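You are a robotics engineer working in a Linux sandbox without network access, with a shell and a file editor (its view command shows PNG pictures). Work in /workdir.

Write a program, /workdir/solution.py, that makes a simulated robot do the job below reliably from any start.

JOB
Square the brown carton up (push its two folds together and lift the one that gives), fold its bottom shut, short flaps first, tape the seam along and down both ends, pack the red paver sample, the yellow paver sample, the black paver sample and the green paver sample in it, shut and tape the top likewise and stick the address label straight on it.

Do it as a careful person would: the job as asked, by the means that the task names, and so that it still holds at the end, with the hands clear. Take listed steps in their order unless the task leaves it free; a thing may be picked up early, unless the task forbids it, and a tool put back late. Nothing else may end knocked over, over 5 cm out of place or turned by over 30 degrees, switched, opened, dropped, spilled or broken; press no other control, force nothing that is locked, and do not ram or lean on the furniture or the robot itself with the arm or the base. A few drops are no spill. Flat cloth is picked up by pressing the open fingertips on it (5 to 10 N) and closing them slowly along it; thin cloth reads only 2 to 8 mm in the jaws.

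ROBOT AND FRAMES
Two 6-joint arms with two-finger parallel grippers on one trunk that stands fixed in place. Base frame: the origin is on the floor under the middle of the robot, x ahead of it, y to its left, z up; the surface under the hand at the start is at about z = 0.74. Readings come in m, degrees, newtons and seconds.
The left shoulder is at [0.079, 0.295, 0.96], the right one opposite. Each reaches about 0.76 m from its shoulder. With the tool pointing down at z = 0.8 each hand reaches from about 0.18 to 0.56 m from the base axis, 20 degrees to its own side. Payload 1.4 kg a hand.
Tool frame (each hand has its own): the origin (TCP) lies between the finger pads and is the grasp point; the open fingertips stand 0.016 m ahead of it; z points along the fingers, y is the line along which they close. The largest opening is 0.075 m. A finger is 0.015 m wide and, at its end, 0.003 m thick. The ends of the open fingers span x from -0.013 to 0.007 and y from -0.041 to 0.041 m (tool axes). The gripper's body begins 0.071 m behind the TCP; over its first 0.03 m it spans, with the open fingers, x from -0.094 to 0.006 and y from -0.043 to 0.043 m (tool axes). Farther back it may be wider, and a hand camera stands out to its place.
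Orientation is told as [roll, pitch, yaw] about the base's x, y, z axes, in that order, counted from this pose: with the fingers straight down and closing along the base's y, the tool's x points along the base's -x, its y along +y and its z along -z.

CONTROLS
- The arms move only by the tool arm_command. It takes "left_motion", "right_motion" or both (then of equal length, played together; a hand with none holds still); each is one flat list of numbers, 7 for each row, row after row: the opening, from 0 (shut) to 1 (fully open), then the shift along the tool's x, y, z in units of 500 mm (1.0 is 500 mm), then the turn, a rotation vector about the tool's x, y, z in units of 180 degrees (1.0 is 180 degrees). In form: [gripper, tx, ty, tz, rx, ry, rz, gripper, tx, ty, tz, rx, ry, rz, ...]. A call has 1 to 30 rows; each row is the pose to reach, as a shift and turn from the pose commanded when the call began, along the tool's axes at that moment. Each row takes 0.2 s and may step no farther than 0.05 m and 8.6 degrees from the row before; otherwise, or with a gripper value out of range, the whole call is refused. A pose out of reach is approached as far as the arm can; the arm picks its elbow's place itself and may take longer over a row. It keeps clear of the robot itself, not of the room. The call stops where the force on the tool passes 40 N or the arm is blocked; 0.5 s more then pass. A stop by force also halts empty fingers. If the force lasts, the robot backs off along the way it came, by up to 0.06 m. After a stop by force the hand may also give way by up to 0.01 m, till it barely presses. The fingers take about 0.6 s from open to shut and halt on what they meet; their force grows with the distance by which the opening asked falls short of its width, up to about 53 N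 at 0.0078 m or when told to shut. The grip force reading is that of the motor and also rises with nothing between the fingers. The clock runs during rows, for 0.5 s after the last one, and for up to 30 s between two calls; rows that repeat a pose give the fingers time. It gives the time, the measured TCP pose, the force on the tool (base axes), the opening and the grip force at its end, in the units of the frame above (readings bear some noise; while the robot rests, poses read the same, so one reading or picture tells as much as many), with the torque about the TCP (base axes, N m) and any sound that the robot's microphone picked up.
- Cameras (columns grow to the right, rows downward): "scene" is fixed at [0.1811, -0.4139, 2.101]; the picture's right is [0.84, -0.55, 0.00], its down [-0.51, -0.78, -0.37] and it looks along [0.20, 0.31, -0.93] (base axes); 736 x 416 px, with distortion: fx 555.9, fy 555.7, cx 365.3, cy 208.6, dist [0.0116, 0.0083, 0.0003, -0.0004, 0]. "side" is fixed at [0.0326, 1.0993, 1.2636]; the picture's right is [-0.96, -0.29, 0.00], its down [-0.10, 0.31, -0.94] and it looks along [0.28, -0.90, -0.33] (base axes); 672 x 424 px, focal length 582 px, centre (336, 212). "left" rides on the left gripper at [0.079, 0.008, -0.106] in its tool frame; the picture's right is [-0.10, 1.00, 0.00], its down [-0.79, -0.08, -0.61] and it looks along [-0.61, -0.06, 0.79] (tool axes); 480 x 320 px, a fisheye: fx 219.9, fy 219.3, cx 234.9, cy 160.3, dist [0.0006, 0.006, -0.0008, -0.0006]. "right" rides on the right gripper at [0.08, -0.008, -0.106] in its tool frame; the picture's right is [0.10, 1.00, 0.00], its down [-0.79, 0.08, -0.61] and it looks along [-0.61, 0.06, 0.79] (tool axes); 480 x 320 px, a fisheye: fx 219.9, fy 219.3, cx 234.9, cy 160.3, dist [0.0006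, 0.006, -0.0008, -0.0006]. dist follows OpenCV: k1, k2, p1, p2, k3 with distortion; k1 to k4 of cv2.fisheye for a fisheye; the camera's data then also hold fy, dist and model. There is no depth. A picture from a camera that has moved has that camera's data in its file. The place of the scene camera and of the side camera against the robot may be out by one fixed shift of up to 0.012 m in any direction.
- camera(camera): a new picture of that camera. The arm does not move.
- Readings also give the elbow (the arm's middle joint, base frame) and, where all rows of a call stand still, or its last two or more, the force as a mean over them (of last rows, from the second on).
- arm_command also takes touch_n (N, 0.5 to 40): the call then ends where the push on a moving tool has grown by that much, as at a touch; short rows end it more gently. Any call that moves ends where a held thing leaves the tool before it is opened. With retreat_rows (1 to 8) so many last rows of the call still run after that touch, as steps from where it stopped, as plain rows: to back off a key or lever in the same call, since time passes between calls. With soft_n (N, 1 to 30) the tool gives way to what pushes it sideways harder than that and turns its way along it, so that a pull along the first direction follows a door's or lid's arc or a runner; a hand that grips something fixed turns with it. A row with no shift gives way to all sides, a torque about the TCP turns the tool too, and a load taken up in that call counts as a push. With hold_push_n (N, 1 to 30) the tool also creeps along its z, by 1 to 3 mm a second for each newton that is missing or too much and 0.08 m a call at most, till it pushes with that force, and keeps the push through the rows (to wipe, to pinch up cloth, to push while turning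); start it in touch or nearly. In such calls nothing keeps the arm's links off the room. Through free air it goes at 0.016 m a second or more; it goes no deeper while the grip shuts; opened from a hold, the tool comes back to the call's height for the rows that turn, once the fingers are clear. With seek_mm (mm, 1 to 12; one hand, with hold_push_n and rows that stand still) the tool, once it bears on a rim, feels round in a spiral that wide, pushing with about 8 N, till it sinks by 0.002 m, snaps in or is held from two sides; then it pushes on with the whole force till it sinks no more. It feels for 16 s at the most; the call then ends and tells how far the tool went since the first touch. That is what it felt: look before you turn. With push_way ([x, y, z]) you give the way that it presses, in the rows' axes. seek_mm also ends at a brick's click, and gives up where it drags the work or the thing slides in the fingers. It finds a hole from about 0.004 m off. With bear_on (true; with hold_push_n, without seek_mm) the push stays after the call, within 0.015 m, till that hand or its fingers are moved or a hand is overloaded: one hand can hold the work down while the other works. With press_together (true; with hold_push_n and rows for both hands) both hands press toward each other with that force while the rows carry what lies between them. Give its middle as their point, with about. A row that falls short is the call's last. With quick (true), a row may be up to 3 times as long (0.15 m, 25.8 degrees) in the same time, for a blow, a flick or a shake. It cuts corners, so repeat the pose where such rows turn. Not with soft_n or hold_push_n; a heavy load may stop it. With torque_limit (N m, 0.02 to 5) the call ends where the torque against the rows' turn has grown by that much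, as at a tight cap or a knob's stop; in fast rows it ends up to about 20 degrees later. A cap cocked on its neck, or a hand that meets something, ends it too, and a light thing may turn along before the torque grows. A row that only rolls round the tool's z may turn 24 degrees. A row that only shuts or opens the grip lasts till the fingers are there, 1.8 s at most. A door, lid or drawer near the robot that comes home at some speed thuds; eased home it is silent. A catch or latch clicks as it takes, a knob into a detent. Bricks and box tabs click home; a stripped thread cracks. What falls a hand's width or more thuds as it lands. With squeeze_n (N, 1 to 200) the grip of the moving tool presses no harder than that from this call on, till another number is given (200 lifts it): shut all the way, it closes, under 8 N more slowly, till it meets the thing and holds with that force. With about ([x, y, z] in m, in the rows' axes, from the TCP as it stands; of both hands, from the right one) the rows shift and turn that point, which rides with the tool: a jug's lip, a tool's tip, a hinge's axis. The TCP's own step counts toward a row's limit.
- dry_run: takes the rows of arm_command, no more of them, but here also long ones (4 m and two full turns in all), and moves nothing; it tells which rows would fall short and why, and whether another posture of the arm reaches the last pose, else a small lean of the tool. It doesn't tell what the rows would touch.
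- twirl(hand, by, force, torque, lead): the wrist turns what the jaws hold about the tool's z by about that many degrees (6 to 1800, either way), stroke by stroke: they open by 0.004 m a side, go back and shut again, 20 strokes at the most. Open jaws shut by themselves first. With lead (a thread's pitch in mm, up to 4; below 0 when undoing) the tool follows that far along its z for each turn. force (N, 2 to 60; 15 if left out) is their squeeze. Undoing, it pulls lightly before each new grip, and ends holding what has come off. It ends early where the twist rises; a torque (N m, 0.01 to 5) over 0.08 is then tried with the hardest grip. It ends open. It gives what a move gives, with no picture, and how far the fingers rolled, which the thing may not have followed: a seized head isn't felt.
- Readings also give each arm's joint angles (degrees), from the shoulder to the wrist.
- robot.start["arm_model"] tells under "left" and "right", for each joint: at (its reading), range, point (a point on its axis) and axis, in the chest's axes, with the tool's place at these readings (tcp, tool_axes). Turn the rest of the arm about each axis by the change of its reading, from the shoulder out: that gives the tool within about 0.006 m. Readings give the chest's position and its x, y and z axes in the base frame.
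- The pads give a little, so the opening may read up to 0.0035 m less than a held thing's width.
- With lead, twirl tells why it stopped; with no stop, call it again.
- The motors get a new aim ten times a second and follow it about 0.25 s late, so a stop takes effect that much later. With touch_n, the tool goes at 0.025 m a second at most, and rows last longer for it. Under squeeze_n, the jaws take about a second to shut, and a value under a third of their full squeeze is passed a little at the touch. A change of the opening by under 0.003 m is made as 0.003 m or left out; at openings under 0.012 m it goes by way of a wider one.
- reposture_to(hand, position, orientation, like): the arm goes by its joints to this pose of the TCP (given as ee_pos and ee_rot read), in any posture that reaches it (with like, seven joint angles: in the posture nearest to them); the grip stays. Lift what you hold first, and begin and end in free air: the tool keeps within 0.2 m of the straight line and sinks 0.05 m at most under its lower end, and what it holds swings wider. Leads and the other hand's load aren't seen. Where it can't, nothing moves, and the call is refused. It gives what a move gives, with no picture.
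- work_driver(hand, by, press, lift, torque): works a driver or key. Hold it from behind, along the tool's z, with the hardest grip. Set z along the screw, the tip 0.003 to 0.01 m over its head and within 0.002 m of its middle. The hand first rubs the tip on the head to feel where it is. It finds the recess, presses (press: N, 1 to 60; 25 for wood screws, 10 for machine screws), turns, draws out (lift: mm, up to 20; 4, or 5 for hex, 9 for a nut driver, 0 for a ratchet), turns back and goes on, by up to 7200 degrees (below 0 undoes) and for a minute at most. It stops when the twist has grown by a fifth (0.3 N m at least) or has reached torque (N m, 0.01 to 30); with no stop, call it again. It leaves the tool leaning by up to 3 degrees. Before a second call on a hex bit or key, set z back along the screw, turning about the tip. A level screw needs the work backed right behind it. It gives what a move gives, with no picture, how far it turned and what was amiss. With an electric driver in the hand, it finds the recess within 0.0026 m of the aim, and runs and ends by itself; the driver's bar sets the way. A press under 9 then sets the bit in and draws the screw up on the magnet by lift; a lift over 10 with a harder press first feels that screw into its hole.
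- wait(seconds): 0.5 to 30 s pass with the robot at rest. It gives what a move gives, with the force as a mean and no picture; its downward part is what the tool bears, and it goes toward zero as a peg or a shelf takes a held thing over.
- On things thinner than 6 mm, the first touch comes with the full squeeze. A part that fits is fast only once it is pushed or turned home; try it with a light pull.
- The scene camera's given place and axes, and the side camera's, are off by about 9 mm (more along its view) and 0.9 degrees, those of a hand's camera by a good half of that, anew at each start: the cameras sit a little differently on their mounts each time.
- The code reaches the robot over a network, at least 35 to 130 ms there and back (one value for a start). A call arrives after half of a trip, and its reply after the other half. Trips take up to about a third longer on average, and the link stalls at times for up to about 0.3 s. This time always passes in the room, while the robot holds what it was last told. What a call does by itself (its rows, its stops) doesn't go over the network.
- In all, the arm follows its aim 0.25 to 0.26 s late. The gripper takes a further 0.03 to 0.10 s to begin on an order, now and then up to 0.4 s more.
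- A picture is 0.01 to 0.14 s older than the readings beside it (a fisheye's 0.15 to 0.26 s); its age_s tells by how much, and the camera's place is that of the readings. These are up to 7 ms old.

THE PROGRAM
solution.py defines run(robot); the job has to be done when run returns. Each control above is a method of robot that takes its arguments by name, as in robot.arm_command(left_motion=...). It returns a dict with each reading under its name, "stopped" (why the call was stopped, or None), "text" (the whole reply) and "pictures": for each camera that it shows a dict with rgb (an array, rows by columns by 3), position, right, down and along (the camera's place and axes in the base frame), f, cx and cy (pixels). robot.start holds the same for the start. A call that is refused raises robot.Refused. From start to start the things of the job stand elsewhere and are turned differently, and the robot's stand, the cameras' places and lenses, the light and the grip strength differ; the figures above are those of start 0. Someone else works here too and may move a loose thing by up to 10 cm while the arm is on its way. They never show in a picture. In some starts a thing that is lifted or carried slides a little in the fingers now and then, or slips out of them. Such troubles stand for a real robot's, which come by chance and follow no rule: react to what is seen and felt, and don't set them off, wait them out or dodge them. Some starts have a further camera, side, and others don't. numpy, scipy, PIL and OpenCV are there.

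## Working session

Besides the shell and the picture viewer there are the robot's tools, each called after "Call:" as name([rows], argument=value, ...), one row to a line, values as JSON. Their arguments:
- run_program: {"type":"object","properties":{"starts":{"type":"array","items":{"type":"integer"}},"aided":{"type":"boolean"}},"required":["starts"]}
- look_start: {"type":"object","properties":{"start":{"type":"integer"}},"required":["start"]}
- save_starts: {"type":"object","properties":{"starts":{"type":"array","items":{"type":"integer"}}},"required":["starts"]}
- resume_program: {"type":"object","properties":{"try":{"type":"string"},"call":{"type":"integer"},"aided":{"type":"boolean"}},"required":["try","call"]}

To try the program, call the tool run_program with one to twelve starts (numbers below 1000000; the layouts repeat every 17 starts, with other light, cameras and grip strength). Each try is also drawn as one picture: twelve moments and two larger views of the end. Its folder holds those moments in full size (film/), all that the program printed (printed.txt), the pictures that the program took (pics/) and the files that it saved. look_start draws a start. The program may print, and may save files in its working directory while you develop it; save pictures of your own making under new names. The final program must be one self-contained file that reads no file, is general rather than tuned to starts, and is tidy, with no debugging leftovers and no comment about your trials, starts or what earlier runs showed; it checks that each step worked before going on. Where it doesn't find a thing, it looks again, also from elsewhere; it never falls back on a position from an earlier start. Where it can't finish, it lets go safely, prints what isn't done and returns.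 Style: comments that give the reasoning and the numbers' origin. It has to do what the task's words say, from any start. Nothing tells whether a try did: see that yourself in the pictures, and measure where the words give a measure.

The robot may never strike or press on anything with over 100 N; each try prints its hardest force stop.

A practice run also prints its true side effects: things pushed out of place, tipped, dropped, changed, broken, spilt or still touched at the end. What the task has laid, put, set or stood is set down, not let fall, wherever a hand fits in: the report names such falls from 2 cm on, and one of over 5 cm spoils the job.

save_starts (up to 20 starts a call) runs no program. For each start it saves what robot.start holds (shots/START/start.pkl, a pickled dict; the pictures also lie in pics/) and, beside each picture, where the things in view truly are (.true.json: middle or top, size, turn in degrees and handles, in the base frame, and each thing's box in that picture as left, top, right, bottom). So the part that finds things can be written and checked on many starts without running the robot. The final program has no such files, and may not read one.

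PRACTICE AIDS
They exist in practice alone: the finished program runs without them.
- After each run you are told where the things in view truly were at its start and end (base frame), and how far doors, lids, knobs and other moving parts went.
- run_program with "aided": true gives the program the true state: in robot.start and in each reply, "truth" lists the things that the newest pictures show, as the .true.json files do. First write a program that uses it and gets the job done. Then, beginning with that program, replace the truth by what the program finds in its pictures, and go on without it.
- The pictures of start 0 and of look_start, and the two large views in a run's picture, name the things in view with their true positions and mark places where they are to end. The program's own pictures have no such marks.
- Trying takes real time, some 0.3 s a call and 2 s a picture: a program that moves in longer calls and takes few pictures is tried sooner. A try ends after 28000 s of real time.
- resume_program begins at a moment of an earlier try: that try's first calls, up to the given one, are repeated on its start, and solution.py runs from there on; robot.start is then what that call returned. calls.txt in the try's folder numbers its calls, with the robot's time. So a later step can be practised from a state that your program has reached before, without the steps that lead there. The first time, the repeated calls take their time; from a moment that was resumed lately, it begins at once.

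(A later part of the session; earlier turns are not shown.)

```bash
cd /workdir/dev; sed -n 1,420p job.py
```

```text
from see import *
from heapq import heappop, heappush
from itertools import count, product

PAVERS = ('red', 'yellow', 'black', 'green')
# Colour, shape and the turns at which to search for each loose thing.
THINGS = {'label': ('white', LABEL, range(-64, 65, 8)), 'carton': ('card', FLAT, range(-150, 30, 5)), 'gun': ('red', GUN, range(-180, 180, 6)),
          **{name: (name, PAVER, range(0, 180, 12)) for name in PAVERS}}
LOOKOUTS = [vec(j, 0, 100, 76, 90, 0) for j in (-10, 30, -40)]
BOTTOM, TOP = 0.171, 0.098
ALL_UP = dict.fromkeys(SIDES, 0)
TIP_END = brick((-0.0105, 0.0045), (-0.003, 0.003), (0.016,)) - TIP

LAG = 0.138     # the robot calls an arm blocked that is 0.145 m behind its command, which limits what a soft arm can push

ROLLER = Pose((0, 0, 0.029))
GRIPS_A = [ROLLER @ Pose((-0.21, 0.033, -0.004), aim(0, dip)) for dip in (85, 75, 65, 55)]
GRIP_B = ROLLER @ Pose((-0.178, 0.033, -0.004), rot(Y, -20) @ rot(Z, 180) @ DOWN)
GRIPS_B = [GRIP_B, ROLLER @ Pose((-0.19, 0.033, -0.004), aim(180, 85))]
GUN_UP = np.column_stack([-Z, X, -Y])


def block(T, x, y, z):
    low, high = np.transpose([x, y, z])
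    return T @ Pose((low + high) / 2), (high - low) / 2


def outline(x, y):
    """A rectangle on the table as small balls."""
    return np.array([(a, b, 0.004, 0.0) for a in np.linspace(*x, 13) for b in np.linspace(*y, 9)])


def gap_to(balls, blocks):
    return min(from_block(balls, T, half).min() for T, half in blocks)


def best(options, score):
    scores = [score(o) for o in options]
    return options[int(np.argmax(scores))], max(scores)


def heading(arm, point):
    d = point - arm.kin.base
    return np.degrees(np.arctan2(d[1], d[0]))


def slid(P, spot, shift, radius):
    """Where a thing ends that is dragged by a spot of it, if its friction acts at that mean radius round its middle."""
    for _ in range(5):
        r = P.R @ spot
        P = P.turned(Z, np.degrees(np.cross(r, shift / 5)[2] / (radius ** 2 + r @ r)), P @ spot).shifted(shift / 5)
    return P


def sheet_pushes():
    """Straight pushes on the flat carton's edges, in its own frame: the spot, the way inward, the shift, and where the carton ends."""
    middle = Pose((0.075, 0, 0))
    spots = ([(vec(x, s * 0.124, 0), -s * Y) for s in (1, -1) for x in (-0.16, -0.09, 0, 0.09, 0.16)]
             + [(vec(s * 0.185, y, 0), -s * X) for s in (1, -1) for y in (-0.1, -0.05, 0, 0.05, 0.1)])
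    for (spot, inward), slant, length in product(spots, (-40, -20, 0, 20, 40), (0.02, 0.04, 0.06, 0.08, 0.11)):
        shift = length * rot(Z, slant) @ inward
        end = slid(Pose(), spot, shift, 0.125)
        if unit(end.p) @ (inward + end.R @ inward) > 1.83:      # the middle goes the way of the force, which friction keeps within 22 degrees of square
            yield middle @ spot, inward, shift, middle @ end @ middle.inv()


def sliding(F, G):
    """How far the flat carton has to be pushed to get from F to G."""
    return np.hypot(np.linalg.norm(F @ (0.075 * X) - G @ (0.075 * X)), 0.0035 * (yaw_of(F) - yaw_of(G)))


def fold_poses(F):
    """Hands at the two folds of the flat carton F, as functions of the way out from the fold, the height and the pushes inward and down."""
    def left(out, up=0.001, f=0, down=0):
        return pushing(F @ tip_at((-0.114 - out, 0, up), aim(0, 52, -90)), F.R @ vec(f, 0, -down), TIP)

    def right(out, up=0.003, f=0, down=0):
        return pushing(F @ tip_at((0.265 + out, 0, up), aim(90, 72)), F.R @ vec(-f, 0, -down), TIP)
    return left, right


def vee(F, corner, f=0, out=0.0, up=0.0):
    """Open jaws astride the carton's upper right edge, the tube being opened to that corner angle."""
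    R, a = rot(Y, 18) @ aim(90, 68), np.radians(corner)
    edge = vec(0.113 + 0.15 * np.cos(a) + out, 0, 0.008 + 0.15 * np.sin(a) + up)
    finger = min((R @ vec(-0.003, y, 0.015) for y in (-0.031, 0.031)), key=lambda p: p[0])
    return pushing(F @ Pose(edge - 0.06 * X - finger, R), F.R @ vec(-1.5 * (f > 0), 0, -f), TIP)


def tipping(start, end, tilt, pitch, bend=None, lift=0.0):
    """Hand on the upper bottom flap while the tube goes over from lying at start to standing at end."""
    a = np.radians(tilt)
    middle = start.toward(end, tilt / 90).shifted(0, 0, 0.077 * np.cos(a) + 0.123 * np.sin(a) + lift)
    flap = rot(X, -(pitch - tilt if bend is None else bend)) @ vec(0, -0.055, 0)
    return middle @ Pose(rot(X, -tilt) @ (vec(-0.035, -0.048, 0.075) + flap), rot(X, -pitch) @ rot(Z, -50) @ aim(90, 0, 90))


TIPPING = ((15, 42, 0), (30, 55, 0.005), (45, 66, 0.01), (60, 77, 0.01), (75, 88, 0.015), (90, 97, 0.025), (90, 90, 0.006))


def at_edge(point, inward, R):
    """Shut fingertips, with the axes R, on the table and in touch with an edge."""
    end = TIP_END @ R.T
    return tip_at(point - inward * (end @ inward).max() - Z * end[:, 2].min(), R)


def above(T, share=1.0):
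    """Up from a grip, and a little back along the fingers."""
    return T.along(0, 0, -0.045 * share).shifted(0, 0, 0.025 * share)


def end_tips(B, y, z, out=0.0, f=0.0):
    """Shut fingertips at the box's two end walls; a tip touches with its corner, 0.008 m nearer than its middle."""
    return [pushing(B @ tip_at((s * (0.116 + out), y + 0.008, z), R), B.R @ vec(-s * f, 0, 0), TIP) for s, R in ((-1, aim(12, 50, -95)), (1, aim(135, 40, 50)))]


def in_box(B, side, y, z, tilt, dip):
    return B @ Pose((0.058, side * y, z), rot(X, side * tilt) @ aim(0, dip))


class Job:
    def __init__(self, robot):
        self.rig = Rig(robot)
        self.at, self.green, self.held, self.holding_down = {}, {}, {}, None
        self.box, self.H, self.bulk, self.gun_home, self.laid = None, BOTTOM, None, None, set()

    # ---- Seeing ----

    def balls(self):
        return np.concatenate([np.c_[C[0], r] for C, r in (body_balls(a, a.q + a.bend(a.q) - a.offset) for a in self.rig.arms)])

    def look(self, *arms):
        return [prepare(self.rig.look(c), self.green[c], self.balls()) for c in ('scene', *(a.side for a in arms))]

    def views(self, arms, name):
        """Pictures from where the hands are, and then, for as long as more are wanted, from elsewhere."""
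        yield self.look(*arms)
        for q in LOOKOUTS:
            for arm in self.rig.arms[name == 'gun':]:
                if arm not in self.held and arm is not self.holding_down and ease(arm, [arm.pose_of(q)], self.blocks()) > 0.7:
                    if self.rig.other(arm) not in (*self.held, self.holding_down):
                        self.park(self.rig.other(arm))
                    self.travel(arm, arm.pose_of(q))
                    yield self.look(arm)
                    self.park(arm)
        yield self.look()

    def spot_in(self, pictures, name):
        kind, parts, turns = THINGS[name]
        double = {'black': 'label', 'red': 'gun'}.get(name)     # the feeder and the gun have the colours of two pavers
        skip = self.blocks_of(double) if double in self.at else ()
        before = self.at.get(name)

        def allowed(xy):
            on_top = (xy[..., 0] > self.edge + (0.01 if name in PAVERS else -0.03)) & (xy[..., 0] < self.wall + 0.05) & (xy[..., 1] < 0.4)
            return on_top & (np.linalg.norm(xy - before.p[:2], axis=-1) < 0.2 + 0.2 * (name == 'gun')) if before else on_top

        def fitted(guess):
            middle = guess @ parts[0].mean(0)
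            facing = sorted(pictures, key=lambda p: p.fisheye * np.linalg.norm(p.pose.inv() @ middle - 0.2 * Z))[:3]
            return fit(facing, kind, lambda: parts, guess)
        fits = [fitted(before)] if before else []
        if not fits or fits[0].share < 0.88:
            fits.append(fitted(search(pictures, kind, parts, turns, allowed, skip)))
        found = max(fits, key=lambda f: f.area * allowed(f.pose.p[:2]))      # the robot's own base beside the table is black too
        sure = allowed(found.pose.p[:2]) and found.share > (0.55 if before and before.gap(found.pose)[0] < 0.015 else 0.7)      # glare may take the colour out of one face
        if sure:
            self.at[name] = found.pose
        return sure

    def find(self, name, *arms):
        """Look where a loose thing lies now; true if that is about where it was thought to be."""
        before = self.at.get(name)
        for i, pictures in enumerate(self.views(arms, name)):
            if self.spot_in(pictures, name):
                return i == 0 and before is not None and (np.array(before.gap(self.at[name])) < (0.02, 12)).all()
        raise Failed('cannot find the %s' % name)

    def see_box(self, flaps, *arms, corner=None):
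        """Bring the standing box's pose up to date; flaps tells the angles of those that are not shut."""
        extra = [(flaps.get('far', 0), 4), (corner or 90, 8 if corner else 0.1)]

        def shape(far, angle):
            return standing(self.H, {**flaps, 'far': far} if flaps else {}, angle)
        T, (_, angle), share, _ = fit(self.look(*arms), 'card', shape, self.box, extra)
        if share < 0.85:
            raise Failed('the carton is not standing where it should')
        moved, self.box = self.box.gap(T)[0], T
        return angle if corner else moved

    # ---- Moving about ----

    def blocks_of(self, name):
        T = self.at[name]
        if name == 'label':     # the feeder, and the label that stands out of it
            return [block(T, (-0.036, 0.088), (-0.061, 0.061), (0, 0.075)), block(T, (-0.057, 0), (-0.038, 0.038), (0.07, 0.077))]
        if name == 'gun':
            return [block(T, (-0.16, -0.05), (0.005, 0.115), (0, 0.058)), block(T, (-0.295, 0.012), (-0.012, 0.046), (0, 0.05))]
        points = THINGS[name][1][0]
        return [block(T, *np.transpose([points.min(0), points.max(0)]))]

    def blocks(self, *skip):
        out = [block(Pose(), (self.wall, self.wall + 0.3), (-0.9, 0.6), (0, TABLE + 0.2))]
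        out += [b for name in self.at if name not in skip for b in self.blocks_of(name)]
        return out + ([block(self.box, *self.bulk)] if self.box and 'box' not in skip else [])

    def travel(self, arm, T, *then, v=0.1, skip=()):
        for _ in range(3):
            arm.bias = np.zeros(6)
            if not travel(self.rig, arm, T, self.blocks(*skip), *then, v=v):
                return
            self.rig.go(arm, arm.goal.along(0, 0, -0.025).shifted(0, 0, 0.025), v=0.1)
        raise Failed('the %s hand runs into something' % arm.side)

    def place_hands(self, left, right):
        L, R = self.rig.arms
        if apart(L, L.joints_for(left), R, R.q) < 0.02:
            self.park(R)
        self.travel(L, left)
        self.travel(R, right)

    def park(self, arm):
        if arm.goal.gap(arm.pose_of(PARK))[0] > 0.02:
            self.travel(arm, arm.pose_of(PARK))

    def box_size(self, height):
        self.bulk = ((-LONG - 0.003, LONG + 0.003), (-WIDE - 0.003, WIDE + 0.003), (0, height))

    # ---- Taking stock ----

    def survey(self):
        rig = self.rig
        rig.park()
        for a in rig.arms:
            rig.resync(a)
        taken = [(rig.look('scene'), 'scene', self.balls())]
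        for i in range(9):
            rig.move({a: a.swing(a.pose_of(vec(*SURVEY[a.side][i]))) for a in rig.arms})
            taken += [(rig.look(a.side), a.side, self.balls()) for a in rig.arms]
        rig.park()
        shots = {c: [p for p, camera, _ in taken if camera == c] for c in ('scene', 'left', 'right')}
        if calibrate(rig, shots['scene'][0], {a: shots[a.side] for a in rig.arms}) < 3:
            raise Failed('the hand cameras cannot be matched with the scene camera')
        self.green = {c: table_green(pictures) for c, pictures in shots.items()}
        pictures = [prepare(p, self.green[camera], balls) for p, camera, balls in taken]
        self.edge, self.wall = table_limits(pictures[0])
        for name in THINGS:
            if not self.spot_in([pictures[0]] + (shots['right'] if name == 'gun' else []), name):
                self.find(name)

    def choose_places(self):
        """Where the box is to stand, and where the flat carton is to lie to be opened."""
        fixed = self.blocks('carton', 'gun', *PAVERS)
        body = outline((-LONG, LONG), (-WIDE, WIDE)) + (0, 0, 0.07, 0)

        def standing_near(x, y, yaw):
            spots = [on_table(x + dx, y + dy, yaw) for dx in np.arange(-0.01, 0.021, 0.005) for dy in np.arange(-0.03, 0.011, 0.01)]
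            return best(spots, lambda B: min(gap_to(placed(B, body), fixed) / 0.06, (B.p[0] - self.edge - 0.075) / 0.025, 1) - 3 * np.linalg.norm(B.p[:2] - (x, y)))[0]
        self.spot, self.upright_spot = standing_near(0.405, -0.145, -55), standing_near(0.41, -0.115, -56)
        spots = [on_table(x, y, yaw) for x in np.arange(0.33, 0.5, 0.02) for y in np.arange(-0.31, -0.06, 0.02) for yaw in range(-108, -60, 8)]
        self.flat_spot = best([self.at['carton']] + spots, lambda F: self.opening_room(F, fixed) - 1.5 * sliding(F, self.at['carton']) - abs(yaw_of(F) + 85) / 200)[0]

    def opening_room(self, F, blocks):
        """How easily (1 at best) the flat carton is opened and stood up where it lies at F."""
        L, R = self.rig.arms
        leaning = outline((-0.19, 0.26), (-0.124, 0.124)) + (0, 0, 0.07, 0)      # bent over, the tube leans 0.08 m beyond its left fold
        room = min(gap_to(placed(F, leaning), blocks) / 0.02, ((F @ (0.26 * X))[0] - self.edge) / 0.08, ((F @ (-0.11 * X))[0] - self.edge) / 0.05)
        if room < 0.2:
            return room - 9
        left, right = fold_poses(F)
        lifting = [tipping(F, self.spot, *pose) for pose in ((0, 30, 0), (0, 30), (45, 66))]
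        room = min(room, ease(L, [left(0.025), left(0)] + lifting, blocks), ease(R, [right(0), vee(F, 40), vee(F, 148)], blocks))
        return room if room < 0 else min(room, (self.thrust(F) - 14) / 8)       # it takes 16 to 18 N to open

    def thrust(self, F):
        """The hardest that the right hand can push on its fold."""
        return LAG / np.linalg.norm(self.rig.right.give(fold_poses(F)[1](0)) @ F.R[:, 0])

    def edge_style(self, point, inward, shift, blocks):
        """The arm and the hand's pose for a push with the fingertips on the table, and how easy it is."""
        way = unit(shift)

        def start(azimuth, dip, roll):
            return at_edge(point, inward, aim(np.degrees(np.arctan2(way[1], way[0])) + azimuth, dip, roll))

        def easy(option):
            arm, T = option
            if T.R[:, 2] @ unit(point - arm.kin.base) < 0.2 or T.R[:, 2] @ inward < 0.6 * T.R[2, 2]:     # a finger that leans far over the edge rides up on it
                return -9
            body = placed(T, hand_balls(0))
            score = min(((body[:, 2] - body[:, 3])[body[:, 3] >= 0.01].min() - TABLE - 0.008) / 0.012, (T.p[0] - 0.025 * way[0] - self.edge) / 0.02)
            poses = [T.shifted(-0.025 * way), T.shifted(shift)]
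            if score > 0.3:
                score = min(score, ease(arm, poses + [E.shifted(0, 0, 0.04) for E in poses], blocks, 14, 0.012))
            for climb in (arm.give(E)[2] for E in poses if score > 0.3):
                # The arm is stiff along the fingers: where they lead, the table's friction digs them in, and where they stand steeply, they press at random.
                score = min(score, 1.1 - 2 * climb @ way / climb[2], climb[2] / 0.0035)
            return score - abs(T.R[:, 2] @ way) / 10
        poses = [start(s * azimuth, dip, roll) for s in (1, -1) for azimuth in (75, 90, 105, 120, 140) for dip in (34, 42, 50, 60) for roll in (-90, 90, -45, 45)]
        return best(list(product(self.rig.arms, poses)), easy)

    def plan_pushes(self, blocks, slack=0.0):
        """Best-first search for pushes that take the flat carton to where it can be opened: (arm, pose, shift, the carton's end) for each."""
        sheet, solid, F = outline((-0.11, 0.26), (-0.124, 0.124)), blocks + [PLATFORM], self.at['carton']
        gap = min(gap_to(placed(F, sheet), solid) - 0.002, 0.012)
        want, room = np.clip(self.opening_room(self.flat_spot, blocks) - 0.1, 0.4, 0.7) - slack, self.opening_room(F, blocks)
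        choices, order, waiting, seen, plan = list(sheet_pushes()), count(), [], set(), []
        for arm in self.rig.arms:
            arm.opening = 0

        def branch(F, pushes):
            for push in choices:
                heappush(waiting, (sliding(F @ push[3], self.flat_spot) + 0.012 * len(pushes), next(order), F, pushes, push))
        branch(F, [])
        for _ in range(1500):
            if room > want or not waiting:
                break
            *_, F, pushes, (spot, inward, shift, moved) = heappop(waiting)
            end = F @ moved
            cell = tuple(np.round(vec(*end.p[:2] / 0.015, yaw_of(end) / 4)))
            if cell in seen or (end @ (0.075 * X))[0] < self.edge + 0.07 or any(gap_to(placed(G, sheet), solid) < gap for G in (F.toward(end, 0.5), end)):
                continue
            (arm, T), score = self.edge_style(F @ spot, F.R @ inward, F.R @ shift, blocks)
            if score > 0.45:
                seen.add(cell)
                pushes, there = pushes + [(arm, T, F.R @ shift, end)], self.opening_room(end, blocks)
                if there > room + 0.03:
                    plan, room = pushes, there
                branch(end, pushes)
        return plan

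    # ---- Picking and placing ----

    def take(self, arm, name, choose):
        """Pick a thing up; choose() gives the grip in the thing's frame and the opening. Returns the grip."""
        rig = self.rig
        widths, mass, middle, balls = (((0.022,), 0.4, vec(-0.12, 0.045, 0.029), placed(ROLLER, GUN_BALLS)) if name == 'gun' else
                                       ((0.045, 0.035), 0.27, 0.0175 * Z, np.array([(x, 0, 0.0175, 0.03) for x in (-0.02, 0.02)])))
        for _ in range(5):
            grip, arm.opening, easy = choose()
            if easy < 0.1:
                raise Upset('the %s hand has no room to take the %s' % (arm.side, name))
            self.travel(arm, above(self.at[name] @ grip))
            if not self.find(name, arm):
                continue
            T = self.at[name] @ grip
            rig.go(arm, above(T, 0.75), v=0.1)
            rig.trim(arm)
            if arm.at.p[2] - arm.goal.p[2] < 0.012:
                rig.go(arm, T, v=0.08)
            if arm.at.p[2] - T.p[2] < 0.012:
                rig.trim(arm)
                rig.grip(arm, 0, rows=4)
                if min(abs(arm.width - w) for w in widths) < 0.004:
                    arm.load, arm.carried, arm.bias = (mass, grip.inv() @ middle), placed(grip.inv(), balls), np.zeros(6)
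                    self.held[arm] = name, grip
                    self.came_from = self.at.pop(name)
                    rig.go(arm, T.shifted(0, 0, 0.012), above(T), v=0.1)
                    return grip
            rig.grip(arm, 1.0)
            rig.go(arm, above(T, 1.2), v=0.1)
            self.find(name, arm)
        raise Failed('cannot get hold of the %s' % name)

    def release(self, arm, opening):
        name, grip = self.held.pop(arm)
        T = arm.goal @ grip.inv()
        self.at[name] = on_table(*T.p[:2], yaw_of(T))
        arm.load, arm.carried, arm.bias = (0.0, 0 * Z), np.zeros((0, 4)), np.zeros(6)
        self.rig.grip(arm, opening, rows=4)

    def put(self, arm, place):
        name, grip = self.held[arm]
        T = place @ grip
        self.travel(arm, above(T))
        self.rig.trim(arm)
        self.rig.go(arm, T.shifted(0, 0, 0.012), T.shifted(0, 0, -0.002), v=0.06)
        self.release(arm, 0.7 if name == 'gun' else 0.85)
        self.rig.go(arm, above(T, 1.1), v=0.12)
        self.find(name, arm)

    def carrying(self, action, *args):
        """Do something that carries a thing; where that slips out of the fingers, look for it and begin anew."""
        for _ in range(3):
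            try:
                return action(*args)
            except Upset:
                for arm, (name, _) in list(self.held.items()):
                    self.release(arm, 0.85)
                    self.park(arm)
                    self.find(name)
        return action(*args)

    def paver_grip(self, arm, name, dips, P=None):
        """The easiest grip across a paver, its opening and how easy it is."""
        P, blocks, before = P or self.at[name], self.blocks(name), arm.opening

        def easy(option):
            azimuth, dip, arm.opening = option
            T = P @ Pose((0, 0, 0.0255), aim(azimuth, dip))
            return ease(arm, [T, above(T)], blocks, 12, 0.008) - dip / 500 + arm.opening / 2 - 0.45
        (azimuth, dip, opening), score = best([(a, d, o) for a in (0, 180) for d in dips for o in (0.9, 0.76)], easy)
        arm.opening = before
        return Pose((0, 0, 0.0255), aim(azimuth, dip)), opening, score

    def nudge(self, name, grip_ease):
        """Push or pull a thing that no hand can grip, with shut fingertips, toward where grip_ease(pose) is higher."""
        if name == 'gun':       # by its handle, its roll or its head
            middle, radius, arms, foot = Pose((-0.12, 0.045, 0)), 0.07, self.rig.arms[1:], placed(ROLLER, GUN_BALLS)
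            spots = ([(vec(x, 0.033 + s * 0.011, 0), -s * Y) for s in (-1, 1) for x in (-0.275, -0.2)] + [(vec(-0.005, -0.012, 0), Y), (vec(-0.025, 0.04, 0), -Y)]
                     + [(vec(-0.105, 0.06, 0) + 0.056 * n, -n) for n in (rot(Z, a) @ X for a in (50, 90, 130, -90))])
        else:
            middle, radius, arms, foot = Pose(), 0.0235, self.rig.arms, outline((-0.0375, 0.0375), (-0.0225, 0.0225))
            spots = [(vec(s * 0.0375, 0, 0), -s * X) for s in (-1, 1)] + [(vec(x, s * 0.0225, 0), -s * Y) for s in (-1, 1) for x in (-0.027, 0, 0.027)]
        P, blocks, solid = self.at[name], self.blocks(name), self.blocks(name, 'carton')
        pushes = [(spot, P.R @ rot(Z, slant) @ inward) for spot, inward in spots for slant in (-25, 0, 25)]

        def after(spot, way):
            return slid(P @ middle, spot - middle.p, 0.05 * way, radius) @ middle.inv()
```

```bash
cd /workdir/dev; sed -n 420,780p job.py
```

```text
        def worth(push):
            end = after(*push)
            centre, grip = end @ middle.p, end @ (2 * middle.p)
            room = min(gap_to(placed(end, foot), solid), centre[0] - self.edge - 0.04, 0.36 - centre[1], centre[1] + 0.68, 0.01)
            return np.clip(grip_ease(end), -1, 0.7) + 60 * room - 3 * min(np.linalg.norm(grip - a.kin.base) for a in arms)

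        def poses(arm, dip, roll, swing):
            touch = P @ spot + 0.028 * Z
            T = tip_at(touch - 0.02 * way, aim(heading(arm, touch) + swing, dip, roll))
            return [T.shifted(0, 0, 0.035), pushing(T, -6 * Z, TIP), pushing(T.shifted(0.062 * way), 4 * way - 6 * Z, TIP), T.shifted(0.055 * way + 0.04 * Z)]

        def easy(style):
            path = poses(*style)
            clear = name != 'gun' or between(placed(path[1], hand_balls(0)), placed(P, foot)) > 0.002
            return min(ease(style[0], path, blocks, 12, 0.008), 0.8 * clear) + style[1] / 200 - abs(style[3]) / 300
        for arm in arms:
            arm.opening = 0
        styles = list(product(arms, (28, 34, 40, 46, 55, 70), (90, -90), (0, -35, 35)))
        for spot, way in sorted(pushes, key=worth, reverse=True):
            (arm, *style), score = best(styles, easy)
            if score > 0.6:
                break
        else:
            raise Failed('no hand can reach the %s' % name)
        if not self.holding_down:
            self.park(self.rig.other(arm))
        first, *rest = poses(arm, *style)
        self.travel(arm, first, *rest, v=0.05)
        self.at[name] = after(spot, way)
        self.park(arm)
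        self.find(name)
        if 'carton' in self.at:
            self.find('carton')

    def move_paver(self, name, keep_out):
        """Put a paver where it is out of the way and easy for the left hand; the right one fetches what the left cannot."""
        L, R = self.rig.arms
        dips = (46, 52, 60, 70, 80, 90)
        for _ in range(4):
            arm = best([L, R], lambda a: self.paver_grip(a, name, dips)[2] + 0.3 * (a is L))[0]
            if self.paver_grip(arm, name, dips)[2] > 0.2:
                break
            self.nudge(name, lambda P: max(self.paver_grip(a, name, (46, 60, 80), P)[2] for a in (L, R)))
        self.park(self.rig.other(arm))
        scene = self.look()[0]
        other = scene.free * (1 - likeness(scene, 'table')) * (1 - likeness(scene, THINGS[name][0]))
        others = self.blocks(name)
        grip = self.take(arm, name, lambda: self.paver_grip(arm, name, dips))
        foot = outline((-0.0375, 0.0375), (-0.0225, 0.0225))

        def fits(P):
            balls = placed(P, foot)
            room = min(gap_to(balls, others) / 0.035, (balls[:, 0].min() - self.edge) / 0.015, 1)
            if room < 0.3:
                return room - 9
            bare = 1 - 4 * scene.sample(other, placed(P, foot * (1.5, 2, 0, 1))[None, :, :3]).mean() - max(P.p[1] - 0.32, 0) * 20
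            aside = min(between(balls, keep_out) / 0.02, 1) if len(keep_out) else 1
            reach = min(ease(arm, [P @ grip, above(P @ grip, 1.1)], others, 12, 0.008), max(ease(L, [P @ Pose(grip.p, aim(azimuth, 55))], others, 12, 0.008) for azimuth in (0, 180)))
            return min(room, bare, reach) + 0.5 * aside - np.linalg.norm(P.p[:2] - (0.4, 0.25))
        carried, opening, arm.carried, arm.opening = arm.carried, arm.opening, np.zeros((0, 4)), 0.85
        heading = yaw_of(Pose(R=grip.R @ DOWN))
        place = best([on_table(x, y, yaw - heading) for x in np.arange(0.24, 0.61, 0.02) for y in np.arange(0.0, 0.39, 0.02) for yaw in (-35, 0, 35)], fits)[0]
        arm.carried, arm.opening = carried, opening
        self.put(arm, place)
        if arm is R:
            self.park(R)

    def make_room(self):
        """Clear the pavers off the carton's way, and lay the gun aside, turned as the grip for taping needs it."""
        L, R = self.rig.arms
        self.choose_places()
        pushes = self.plan_pushes(self.blocks('carton', 'gun', *PAVERS))
        way = through(self.at['carton'], [push[3] for push in pushes] + [self.flat_spot])
        hands = [placed(T.shifted(shift * t), hand_balls(0) + (0, 0, 0, 0.012)) for _, T, shift, _ in pushes for t in (-0.025 / np.linalg.norm(shift), 1)]
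        # The sheet itself, the left hand's place at the fold, and the box with its drift.
        keep_out = np.concatenate([placed(F, outline((-0.11, 0.26), (-0.124, 0.124)) + (0, 0, 0, 0.015)) for F in way] + hands
                                  + [placed(self.flat_spot, np.array([(-0.17, y, 0, 0.04) for y in (-0.07, 0, 0.07)])), *(placed(B, outline((-LONG, LONG), (-WIDE, WIDE)) + (0, 0, 0, 0.04)) for B in (self.spot, self.upright_spot))])
        for _ in range(7):
            behind = [n for n in PAVERS if self.at[n].p[1] < 0.06]      # there the box would bar the left hand's way
            name, depth = best(PAVERS, lambda n: -gap_to(keep_out, self.blocks_of(n)) + 0.3 * (n in behind))
            if depth < 0:
                break
            self.carrying(self.move_paver, name, keep_out)
        self.park(L)
        # The right hand works at the right fold and beside the box.
        keep_out = np.concatenate([keep_out, placed(self.flat_spot, np.array([(0.3, 0, 0, 0.04)]))])
        wall, gun = self.blocks(*self.at), placed(ROLLER, GUN_BALLS)

        def handy(G):
            balls = placed(G, gun)
            room = min(between(balls, keep_out) / 0.03, gap_to(balls, wall) / 0.03, (balls[:, 0].min() - self.edge + 0.05) / 0.03, (balls[:, 1].min() + 0.74) / 0.03, 1)
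            return room - 9 if room < 0 else min(room, self.gun_grip(G, grips=[GRIP_B])[2], self.gun_grip(G, self.at['gun'], grips=GRIPS_A)[2] + 0.4) - abs(G.p[1] + 0.45) / 10
        self.gun_spot = best([on_table(x, y, yaw) @ Pose((0.178, -0.033, 0)) for x in np.arange(0.26, 0.48, 0.03) for y in np.arange(-0.68, -0.5, 0.025) for yaw in (25, 40, 55)], handy)[0]
        self.carrying(self.move_gun, self.gun_spot)

    def gun_grip(self, *places, grips=GRIPS_A + GRIPS_B):
        """The steepest grip that the right hand manages at all these places of the gun, its opening, and how easy it is."""
        R, blocks = self.rig.right, self.blocks('gun')
        before, R.opening = R.opening, 0.7
        grip, score = best(grips, lambda g: ease(R, [T for G in places for T in (G @ g, above(G @ g, 1.1))], blocks, 12, 0.008) - (1 + g.R[2, 2]) / 10)
        R.opening = before
        return grip, 0.7, score

    def move_gun(self, place):
        """Lay the gun there; where it has fallen awkwardly, by way of its spot, at which both kinds of grip are possible."""
        for _ in range(6):
            if self.gun_grip(self.at['gun'], place)[2] > 0.15:
                break
            if self.gun_grip(self.at['gun'], self.gun_spot)[2] > 0.15:
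                self.move_gun(self.gun_spot)
            else:
                self.nudge('gun', lambda G: self.gun_grip(G)[2])
        self.take(self.rig.right, 'gun', lambda: self.gun_grip(self.at['gun'], place))
        self.gun_home = self.gun_home or self.came_from
        self.put(self.rig.right, place)

    def stow_gun(self):
        if self.held:
            self.put(self.rig.right, self.gun_spot)
        elif (np.array(self.at['gun'].gap(self.gun_spot)) > (0.06, 15)).any():
            self.move_gun(self.gun_spot)

    # ---- Squaring ----

    def slide_carton(self):
        """Push the flat carton, with one fingertip at a time, to where it can be opened."""
        for attempt in range(14):
            self.find('carton')
            pushes = self.plan_pushes(self.blocks('carton'), 0.025 * attempt)
            if not pushes:
                break
            arm, T, shift, self.at['carton'] = pushes[0]
            way = unit(shift)
            self.park(self.rig.other(arm))
            # The carton's edges are as little as 0.003 m high, so the fingertips stay pressed on the table, whose friction they have to overcome.
            self.travel(arm, T.shifted(0.04 * Z - 0.025 * way), T.shifted(0.006 * Z - 0.025 * way), pushing(T.shifted(-0.022 * way), -3 * Z, TIP),
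                        *[pushing(E, 3 * way - 3 * Z, TIP) for E in (T.shifted(-0.005 * way), T.shifted(shift))],
                        T.shifted(shift + 0.003 * Z), T.shifted(shift + 0.04 * Z - 0.01 * way), v=0.06)
        if self.opening_room(self.at['carton'], self.blocks('carton')) < 0.1:
            raise Failed('cannot push the flat carton to where it can be opened')

    def see_tube(self, F, corner, *arms):
        """Pose and corner angle of the carton that lies on its front wall, whether it is open as thought or has fallen flat."""
        pictures = self.look(*arms)
        flat = search(pictures, 'card', FLAT, yaw_of(F) + np.arange(-25, 26, 5), lambda xy: np.linalg.norm(xy - F.p[:2], axis=-1) < 0.2)
        fits = [fit(pictures, 'card', lying, T, [(angle, 15)]) for T, angle in ((F, corner), (F, 32), (flat, 2))]
        found = max(fits, key=lambda f: f.area)
        if found.share < 0.8:
            raise Failed('the carton is not lying where it should')
        return found.pose, found.values[0]

    def pop(self, lag):
        """Push the flat carton's folds together and lift the right one."""
        rig, (L, R) = self.rig, self.rig.arms
        for _ in range(4):
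            self.slide_carton()
            left, right = fold_poses(self.at['carton'])
            self.place_hands(left(0.02, 0.06), right(0.02, 0.06))
            if self.find('carton', L, R):
                break
        F = self.at['carton']
        left, right = fold_poses(F)

        def arc(corner, f=0):
            a = np.radians(corner)
            return right(-0.15 * (1 - np.cos(a)), 0.15 * np.sin(a) - 0.002, f)
        force = self.thrust(F)
        # The left tip has to meet the lower layer, so it is pressed on the table, and it pushes less than the right one, lest it ride up.
        rig.both((left(0.02, 0.004), right(0.02, 0.006)), (left(0.012, down=4), right(0.012, down=2)), (left(0, f=2, down=6), right(0, down=2)),
                 (left(0, f=3, down=10), right(0, f=4, down=2)), v=0.05)
        stop = rig.both((left(0, f=6, down=11), right(0, 0.018, 8)), *[(left(0, f=0.85 * min(force, 22), down=13), right(0, up, min(force, 22))) for up in (0.018, 0.03)], v=0.04)
        if not stop:
            # The carton has slid up to the left tip, and the right hand after it, so that there is force to make up.
            force = min(min(force, 22) + force * (lag - R.cmd.gap(R.motor)[0]) / LAG, 30 + 200 * (lag - LAG))
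            stop = rig.both((left(0, f=0.75 * force, down=14), right(0, 0.034, force)), v=0.04)
        if not stop:
            rig.both(*[(left(0, f=0.8 * f, down=4 + 0.4 * f), arc(a, f)) for a, f in ((15, 15), (20, 9), (30, 5), (50, 3), (70, 2), (90, 2))], v=0.05)
            rig.go(R, arc(70), arc(50), arc(35), v=0.1)
        rig.go(R, R.goal.shifted(F.R @ vec(0.03, 0, 0.03)), R.goal.shifted(F.R @ vec(0.03, 0, 0.08)), v=0.1)
        return self.see_tube(F, 32, R)

    def bend_over(self, F, corner):
        """Bend the tube well past square: a crease keeps about half of its deepest bend."""
        rig, (L, R) = self.rig, self.rig.arms
        left = fold_poses(F)[0]
        self.box, self.bulk = F, ((-0.115, 0.115 + 0.15 * np.cos(np.radians(corner))), (-0.124, 0.124), (0, 0.005 + 0.15 * np.sin(np.radians(corner))))
        self.at.pop('carton', None)
        L.opening, R.opening = 0, 0.8
        if L.goal.gap(left(0))[0] > 0.02:
            self.travel(L, left(0.035, 0.03), left(0.015, 0.004), left(0, f=2, down=4))
        self.travel(R, vee(F, corner, 0, 0.02, 0.05))
        # Past square, the right hand's weight holds the tube on the table, and the left hand has to make way.
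        rig.go(R, vee(F, corner, 0, 0.02, 0.004), *[vee(F, a, up=0.002) for a in np.linspace(corner, 88, 6)], vee(F, 93, 6), vee(F, 99, 10), v=0.08)
        rig.go(L, left(0.004, 0.003), left(0.04, 0.006), left(0.156, 0.17))
        rig.go(R, vee(F, 104, 7), *[vee(F, a, 3) for a in np.linspace(110, 148, 5)], v=0.07)
        rig.go(R, *[vee(F, a, 1) for a in (135, 120, 105)], vee(F, 92, up=0.003), vee(F, 88, 0, 0.02, 0.05), v=0.08)
        self.bulk = ((-0.115, 0.17), (-0.124, 0.124), (0, 0.155))
        self.park(R)
        return self.see_tube(F, 80, L)

    def square_up(self):
        F, corner = self.at['carton'], 0
        for attempt in range(7):
            if corner < 15:
                self.box, self.at['carton'] = None, F
                F, corner = self.pop(LAG + 0.004 * attempt)
            if corner < 15:
                self.rig.go(self.rig.left, self.rig.left.goal.along(0, 0, -0.025), self.rig.left.goal.along(0, 0, -0.025).shifted(0, 0, 0.04), v=0.1)
                continue
            F, corner = self.bend_over(F, corner)
            if corner > 62:
                self.box, self.corner = F, corner
                return
        raise Failed('the carton does not stay open')

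    def stand_up(self):
        """Take the upper bottom flap and tip the tube over onto its top flaps, so that the bottom is up."""
        rig, L = self.rig, self.rig.left
        for _ in range(3):
            corner = self.corner
            start = self.box.along(0.075 * np.cos(np.radians(corner)), 0, 0)
            # The near wall stays put when the short flap squares the tube, so that is what goes to the spot.
            end = self.spot.along(0.045 - WIDE * np.cos(np.radians(corner)), -0.008, 0)
            T = tipping(start, end, 0, 30, 0, 0.008)
            L.opening = 0.8
            self.travel(L, T.along(0, 0, -0.06), T)
            L.opening = 0.3
            rig.go(L, tipping(start, end, 0, 30, 18), v=0.05)
            L.opening = 0
            rig.go(L, tipping(start, end, 0, 30), v=0.03)
            if L.width > 0.0015:
                break
            rig.grip(L, 0.8)
            rig.go(L, T.along(0, 0, -0.08))
            self.box, self.corner = self.see_tube(self.box, corner, L)
        else:
            raise Failed('cannot get hold of the bottom flap')
        rig.go(L, *[tipping(start, end, tilt, pitch, lift=lift) for tilt, pitch, lift in TIPPING], v=0.1)
        rig.grip(L, 0.4)
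        rig.go(L, L.goal.along(0, 0, -0.03).shifted(0, 0, 0.05))
        self.box, self.corner = end.along(WIDE * (np.cos(np.radians(corner)) - 0.3), 0, 0), 72
        self.box_size(BOTTOM + FLAP)

    # ---- Shutting ----

    def on_box(self, T, force=0 * Z, point=TIP):
        return pushing(self.box @ T, self.box.R @ np.asarray(force, float), point)

    def at_flap(self, side, angle, radius, across, R, f=0, off=0.004, brace=0 * Z):
        T, inward = on_flap(side, angle, self.H, radius, across, R, off)
        return self.on_box(T, f * inward + brace)

    def over_right_wall(self, angle=103, radius=0.042, f=6, off=0.004):
        """One finger of the right hand on the right flap, the other outside the wall, where it can brace the light box."""
        T, inward = on_flap('right', angle, self.H, radius, 0.033, aim(120, 56, 22), off)
        return self.on_box(T.along(0, -0.0375 * self.rig.right.opening, 0), f * inward)

    def pinch_flap(self, side, look):
        """The left hand takes a standing long flap near its left end; look() brings the box's pose up to date."""
        rig, L = self.rig, self.rig.left
        for _ in range(3):
            look()
            L.opening = 0.7
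            self.travel(L, self.on_box(pinch(side, 0, self.H, 0.11)), self.on_box(pinch(side, 0, self.H)), skip=('box',))
            rig.grip(L, 0)
            if L.width > 0.0015:
                return
            rig.grip(L, 0.7)
            rig.go(L, self.on_box(pinch(side, 0, self.H, 0.12)))
        raise Failed('the left hand misses the %s flap' % side)

    def fold_right_flap(self):
        """The left hand holds the near flap. The right flap, going in between the long ones, squares the tube."""
        rig, (L, R), H, F, hold = self.rig, self.rig.arms, self.H, self.at_flap, self.over_right_wall

        def look():
            corner = np.radians(self.see_box({**ALL_UP, 'far': -5 * (H == BOTTOM)}, L, corner=self.corner if H == BOTTOM else 88))
            self.box = self.box.along(-WIDE * np.cos(corner), WIDE * (1 - np.sin(corner)), 0)
        L.opening = 0.7
        self.travel(L, self.on_box(pinch('near', 0, H, 0.12)))
        self.pinch_flap('near', look)
        # Pushed close to the near wall, the flap bends before the tube shears too far.
        push, R.opening = aim(120, 60, 25), 0
        for more in (0, 1, 2):
            y = -0.05 + 0.009 * more      # the skewed flap shoves the tip toward the near flap's edge, where it may catch
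            self.travel(R, F('right', 0, 0.058, y, push, off=0.04), F('right', 0, 0.058, y, push, off=0.022), v=0.06)
            rig.trim(R)
            rig.go(R, *[F('right', a, 0.057, y, push, f) for a, f in ((0, 0), (10, 2.5), (20, 5 + more), (35, 4.5 + more))], v=0.04)
            if R.miss < 0.02:
                rig.go(R, F('right', 55, 0.052, -0.04, push, 3.5 + more), F('right', 72, 0.052, -0.036, push, 3.5 + more), v=0.05)
            bent = R.miss < 0.02
            rig.go(R, F('right', 45, 0.055, -0.04, push), F('right', 20 * bent, 0.06, -0.04, push, off=0.018), v=0.1)
            if bent:
                break
        else:
            raise Failed('the right short flap does not bend')
        R.opening = 0.95
        rig.go(R, hold(20, 0.06, 0, 0.02), hold(30, 0.054, 0, 0.012), v=0.1)
        self.press_right_flap(40)
        rig.grip(L, 0.3)
        rig.go(L, self.on_box(pinch('near', 0, H, 0.11)), v=0.12)

    def press_right_flap(self, start):
        rig, R, hold = self.rig, self.rig.right, self.over_right_wall
        for more in (0, 1, 2):
            rig.go(R, hold(start, 0.05, 1), hold(60, 0.048, 3 + more), hold(80, 0.045, 4 + more), hold(), v=0.06)
            if R.at.p[2] - R.goal.p[2] < 0.008:
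                break
            rig.go(R, hold(60, 0.05, 0), v=0.06)
        else:
            raise Failed('the right short flap jams')
        R.opening = 0.62
        rig.go(R, hold(f=5.5))

    def fold_left_flap(self):
        """Crease the left flap against the right hand's brace, in line with it lest the box turn; it springs half way back."""
        rig, (L, R), F = self.rig, self.rig.arms, self.at_flap
        push, held, L.opening = aim(-14, 54, 80), R.goal, 0
        rig.go(L, F('left', 0, 0.11, 0.02, push, off=0.035), v=0.12)
        for more in (0, 1, 2):
            self.see_box({**ALL_UP, 'right': 105})
            rig.go(L, F('left', 0, 0.057, 0.03, push, off=0.03), F('left', 0, 0.057, 0.03, push, off=0.018), v=0.1)
            rig.trim(L)
            for a, r, f in ((10, 0.057, 2.5), (22, 0.057, 5), (36, 0.056, 5), (55, 0.052, 4), (80, 0.046, 4.5), (107, 0.042, 6)):
                brace = (f + more) * max(np.cos(np.radians(a)), 0) * self.box.R[:, 0]
                rig.both((F('left', a, r, 0.03, push, f + more), pushing(held, -held.bears[0] - brace, TIP)), v=0.04)
                if L.miss > 0.02:
                    break
            else:
                rig.go(L, *[F('left', a, 0.045, 0.03, push) for a in (80, 55)], F('left', 50, 0.045, 0.03, push).shifted(0, 0, 0.07), v=0.1)
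                return
            rig.both((F('left', 0, 0.06, 0.03, push, off=0.035), held), v=0.08)
        raise Failed('the left short flap does not bend')

    def fold_short_flaps(self):
        self.fold_right_flap()
        self.fold_left_flap()

    def off_by(self, arm, T):
        """How far the hand stands from the pose T on the box, in the box's axes."""
        return self.box.inv() @ arm.at.p - T.p

    def bend_near_flap(self):
        """The left hand bends the near flap half way, while its inner finger holds the left short flap down. True if it has not slipped."""
        rig, L, H, P = self.rig, self.rig.left, self.H, self.on_box
        L.opening = 0.8
        rig.go(L, P(fork(H, 0, 0.11)), v=0.12)
        self.see_box({**ALL_UP, 'near': 8, 'right': 105, 'left': 65}, L)
        rig.go(L, P(fork(H, 0, 0.10)), P(fork(H, 0, 0.045)), v=0.08)
        L.opening = 0.54
        rig.go(L, P(fork(H, 0, 0.035)), P(fork(H, 0, 0.012), -2 * Z), P(fork(H, 0), -9 * Z), v=0.05)
        rig.go(L, P(fork(H, 25), -10 * Z), P(fork(H, 55), -10 * Z), w=15)
        back = [P(fork(H, 20), -5 * Z), P(fork(H, 15, 0.012)), P(fork(H, 15, 0.11, 0.005))]
        self.see_box({**ALL_UP, 'near': 42, 'right': 105, 'left': 90})
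        if np.linalg.norm(self.off_by(L, fork(H, 55))) < 0.016:
            return True
        rig.go(L, *back, v=0.08, w=25)
        return False

    def take_over_near_flap(self):
```

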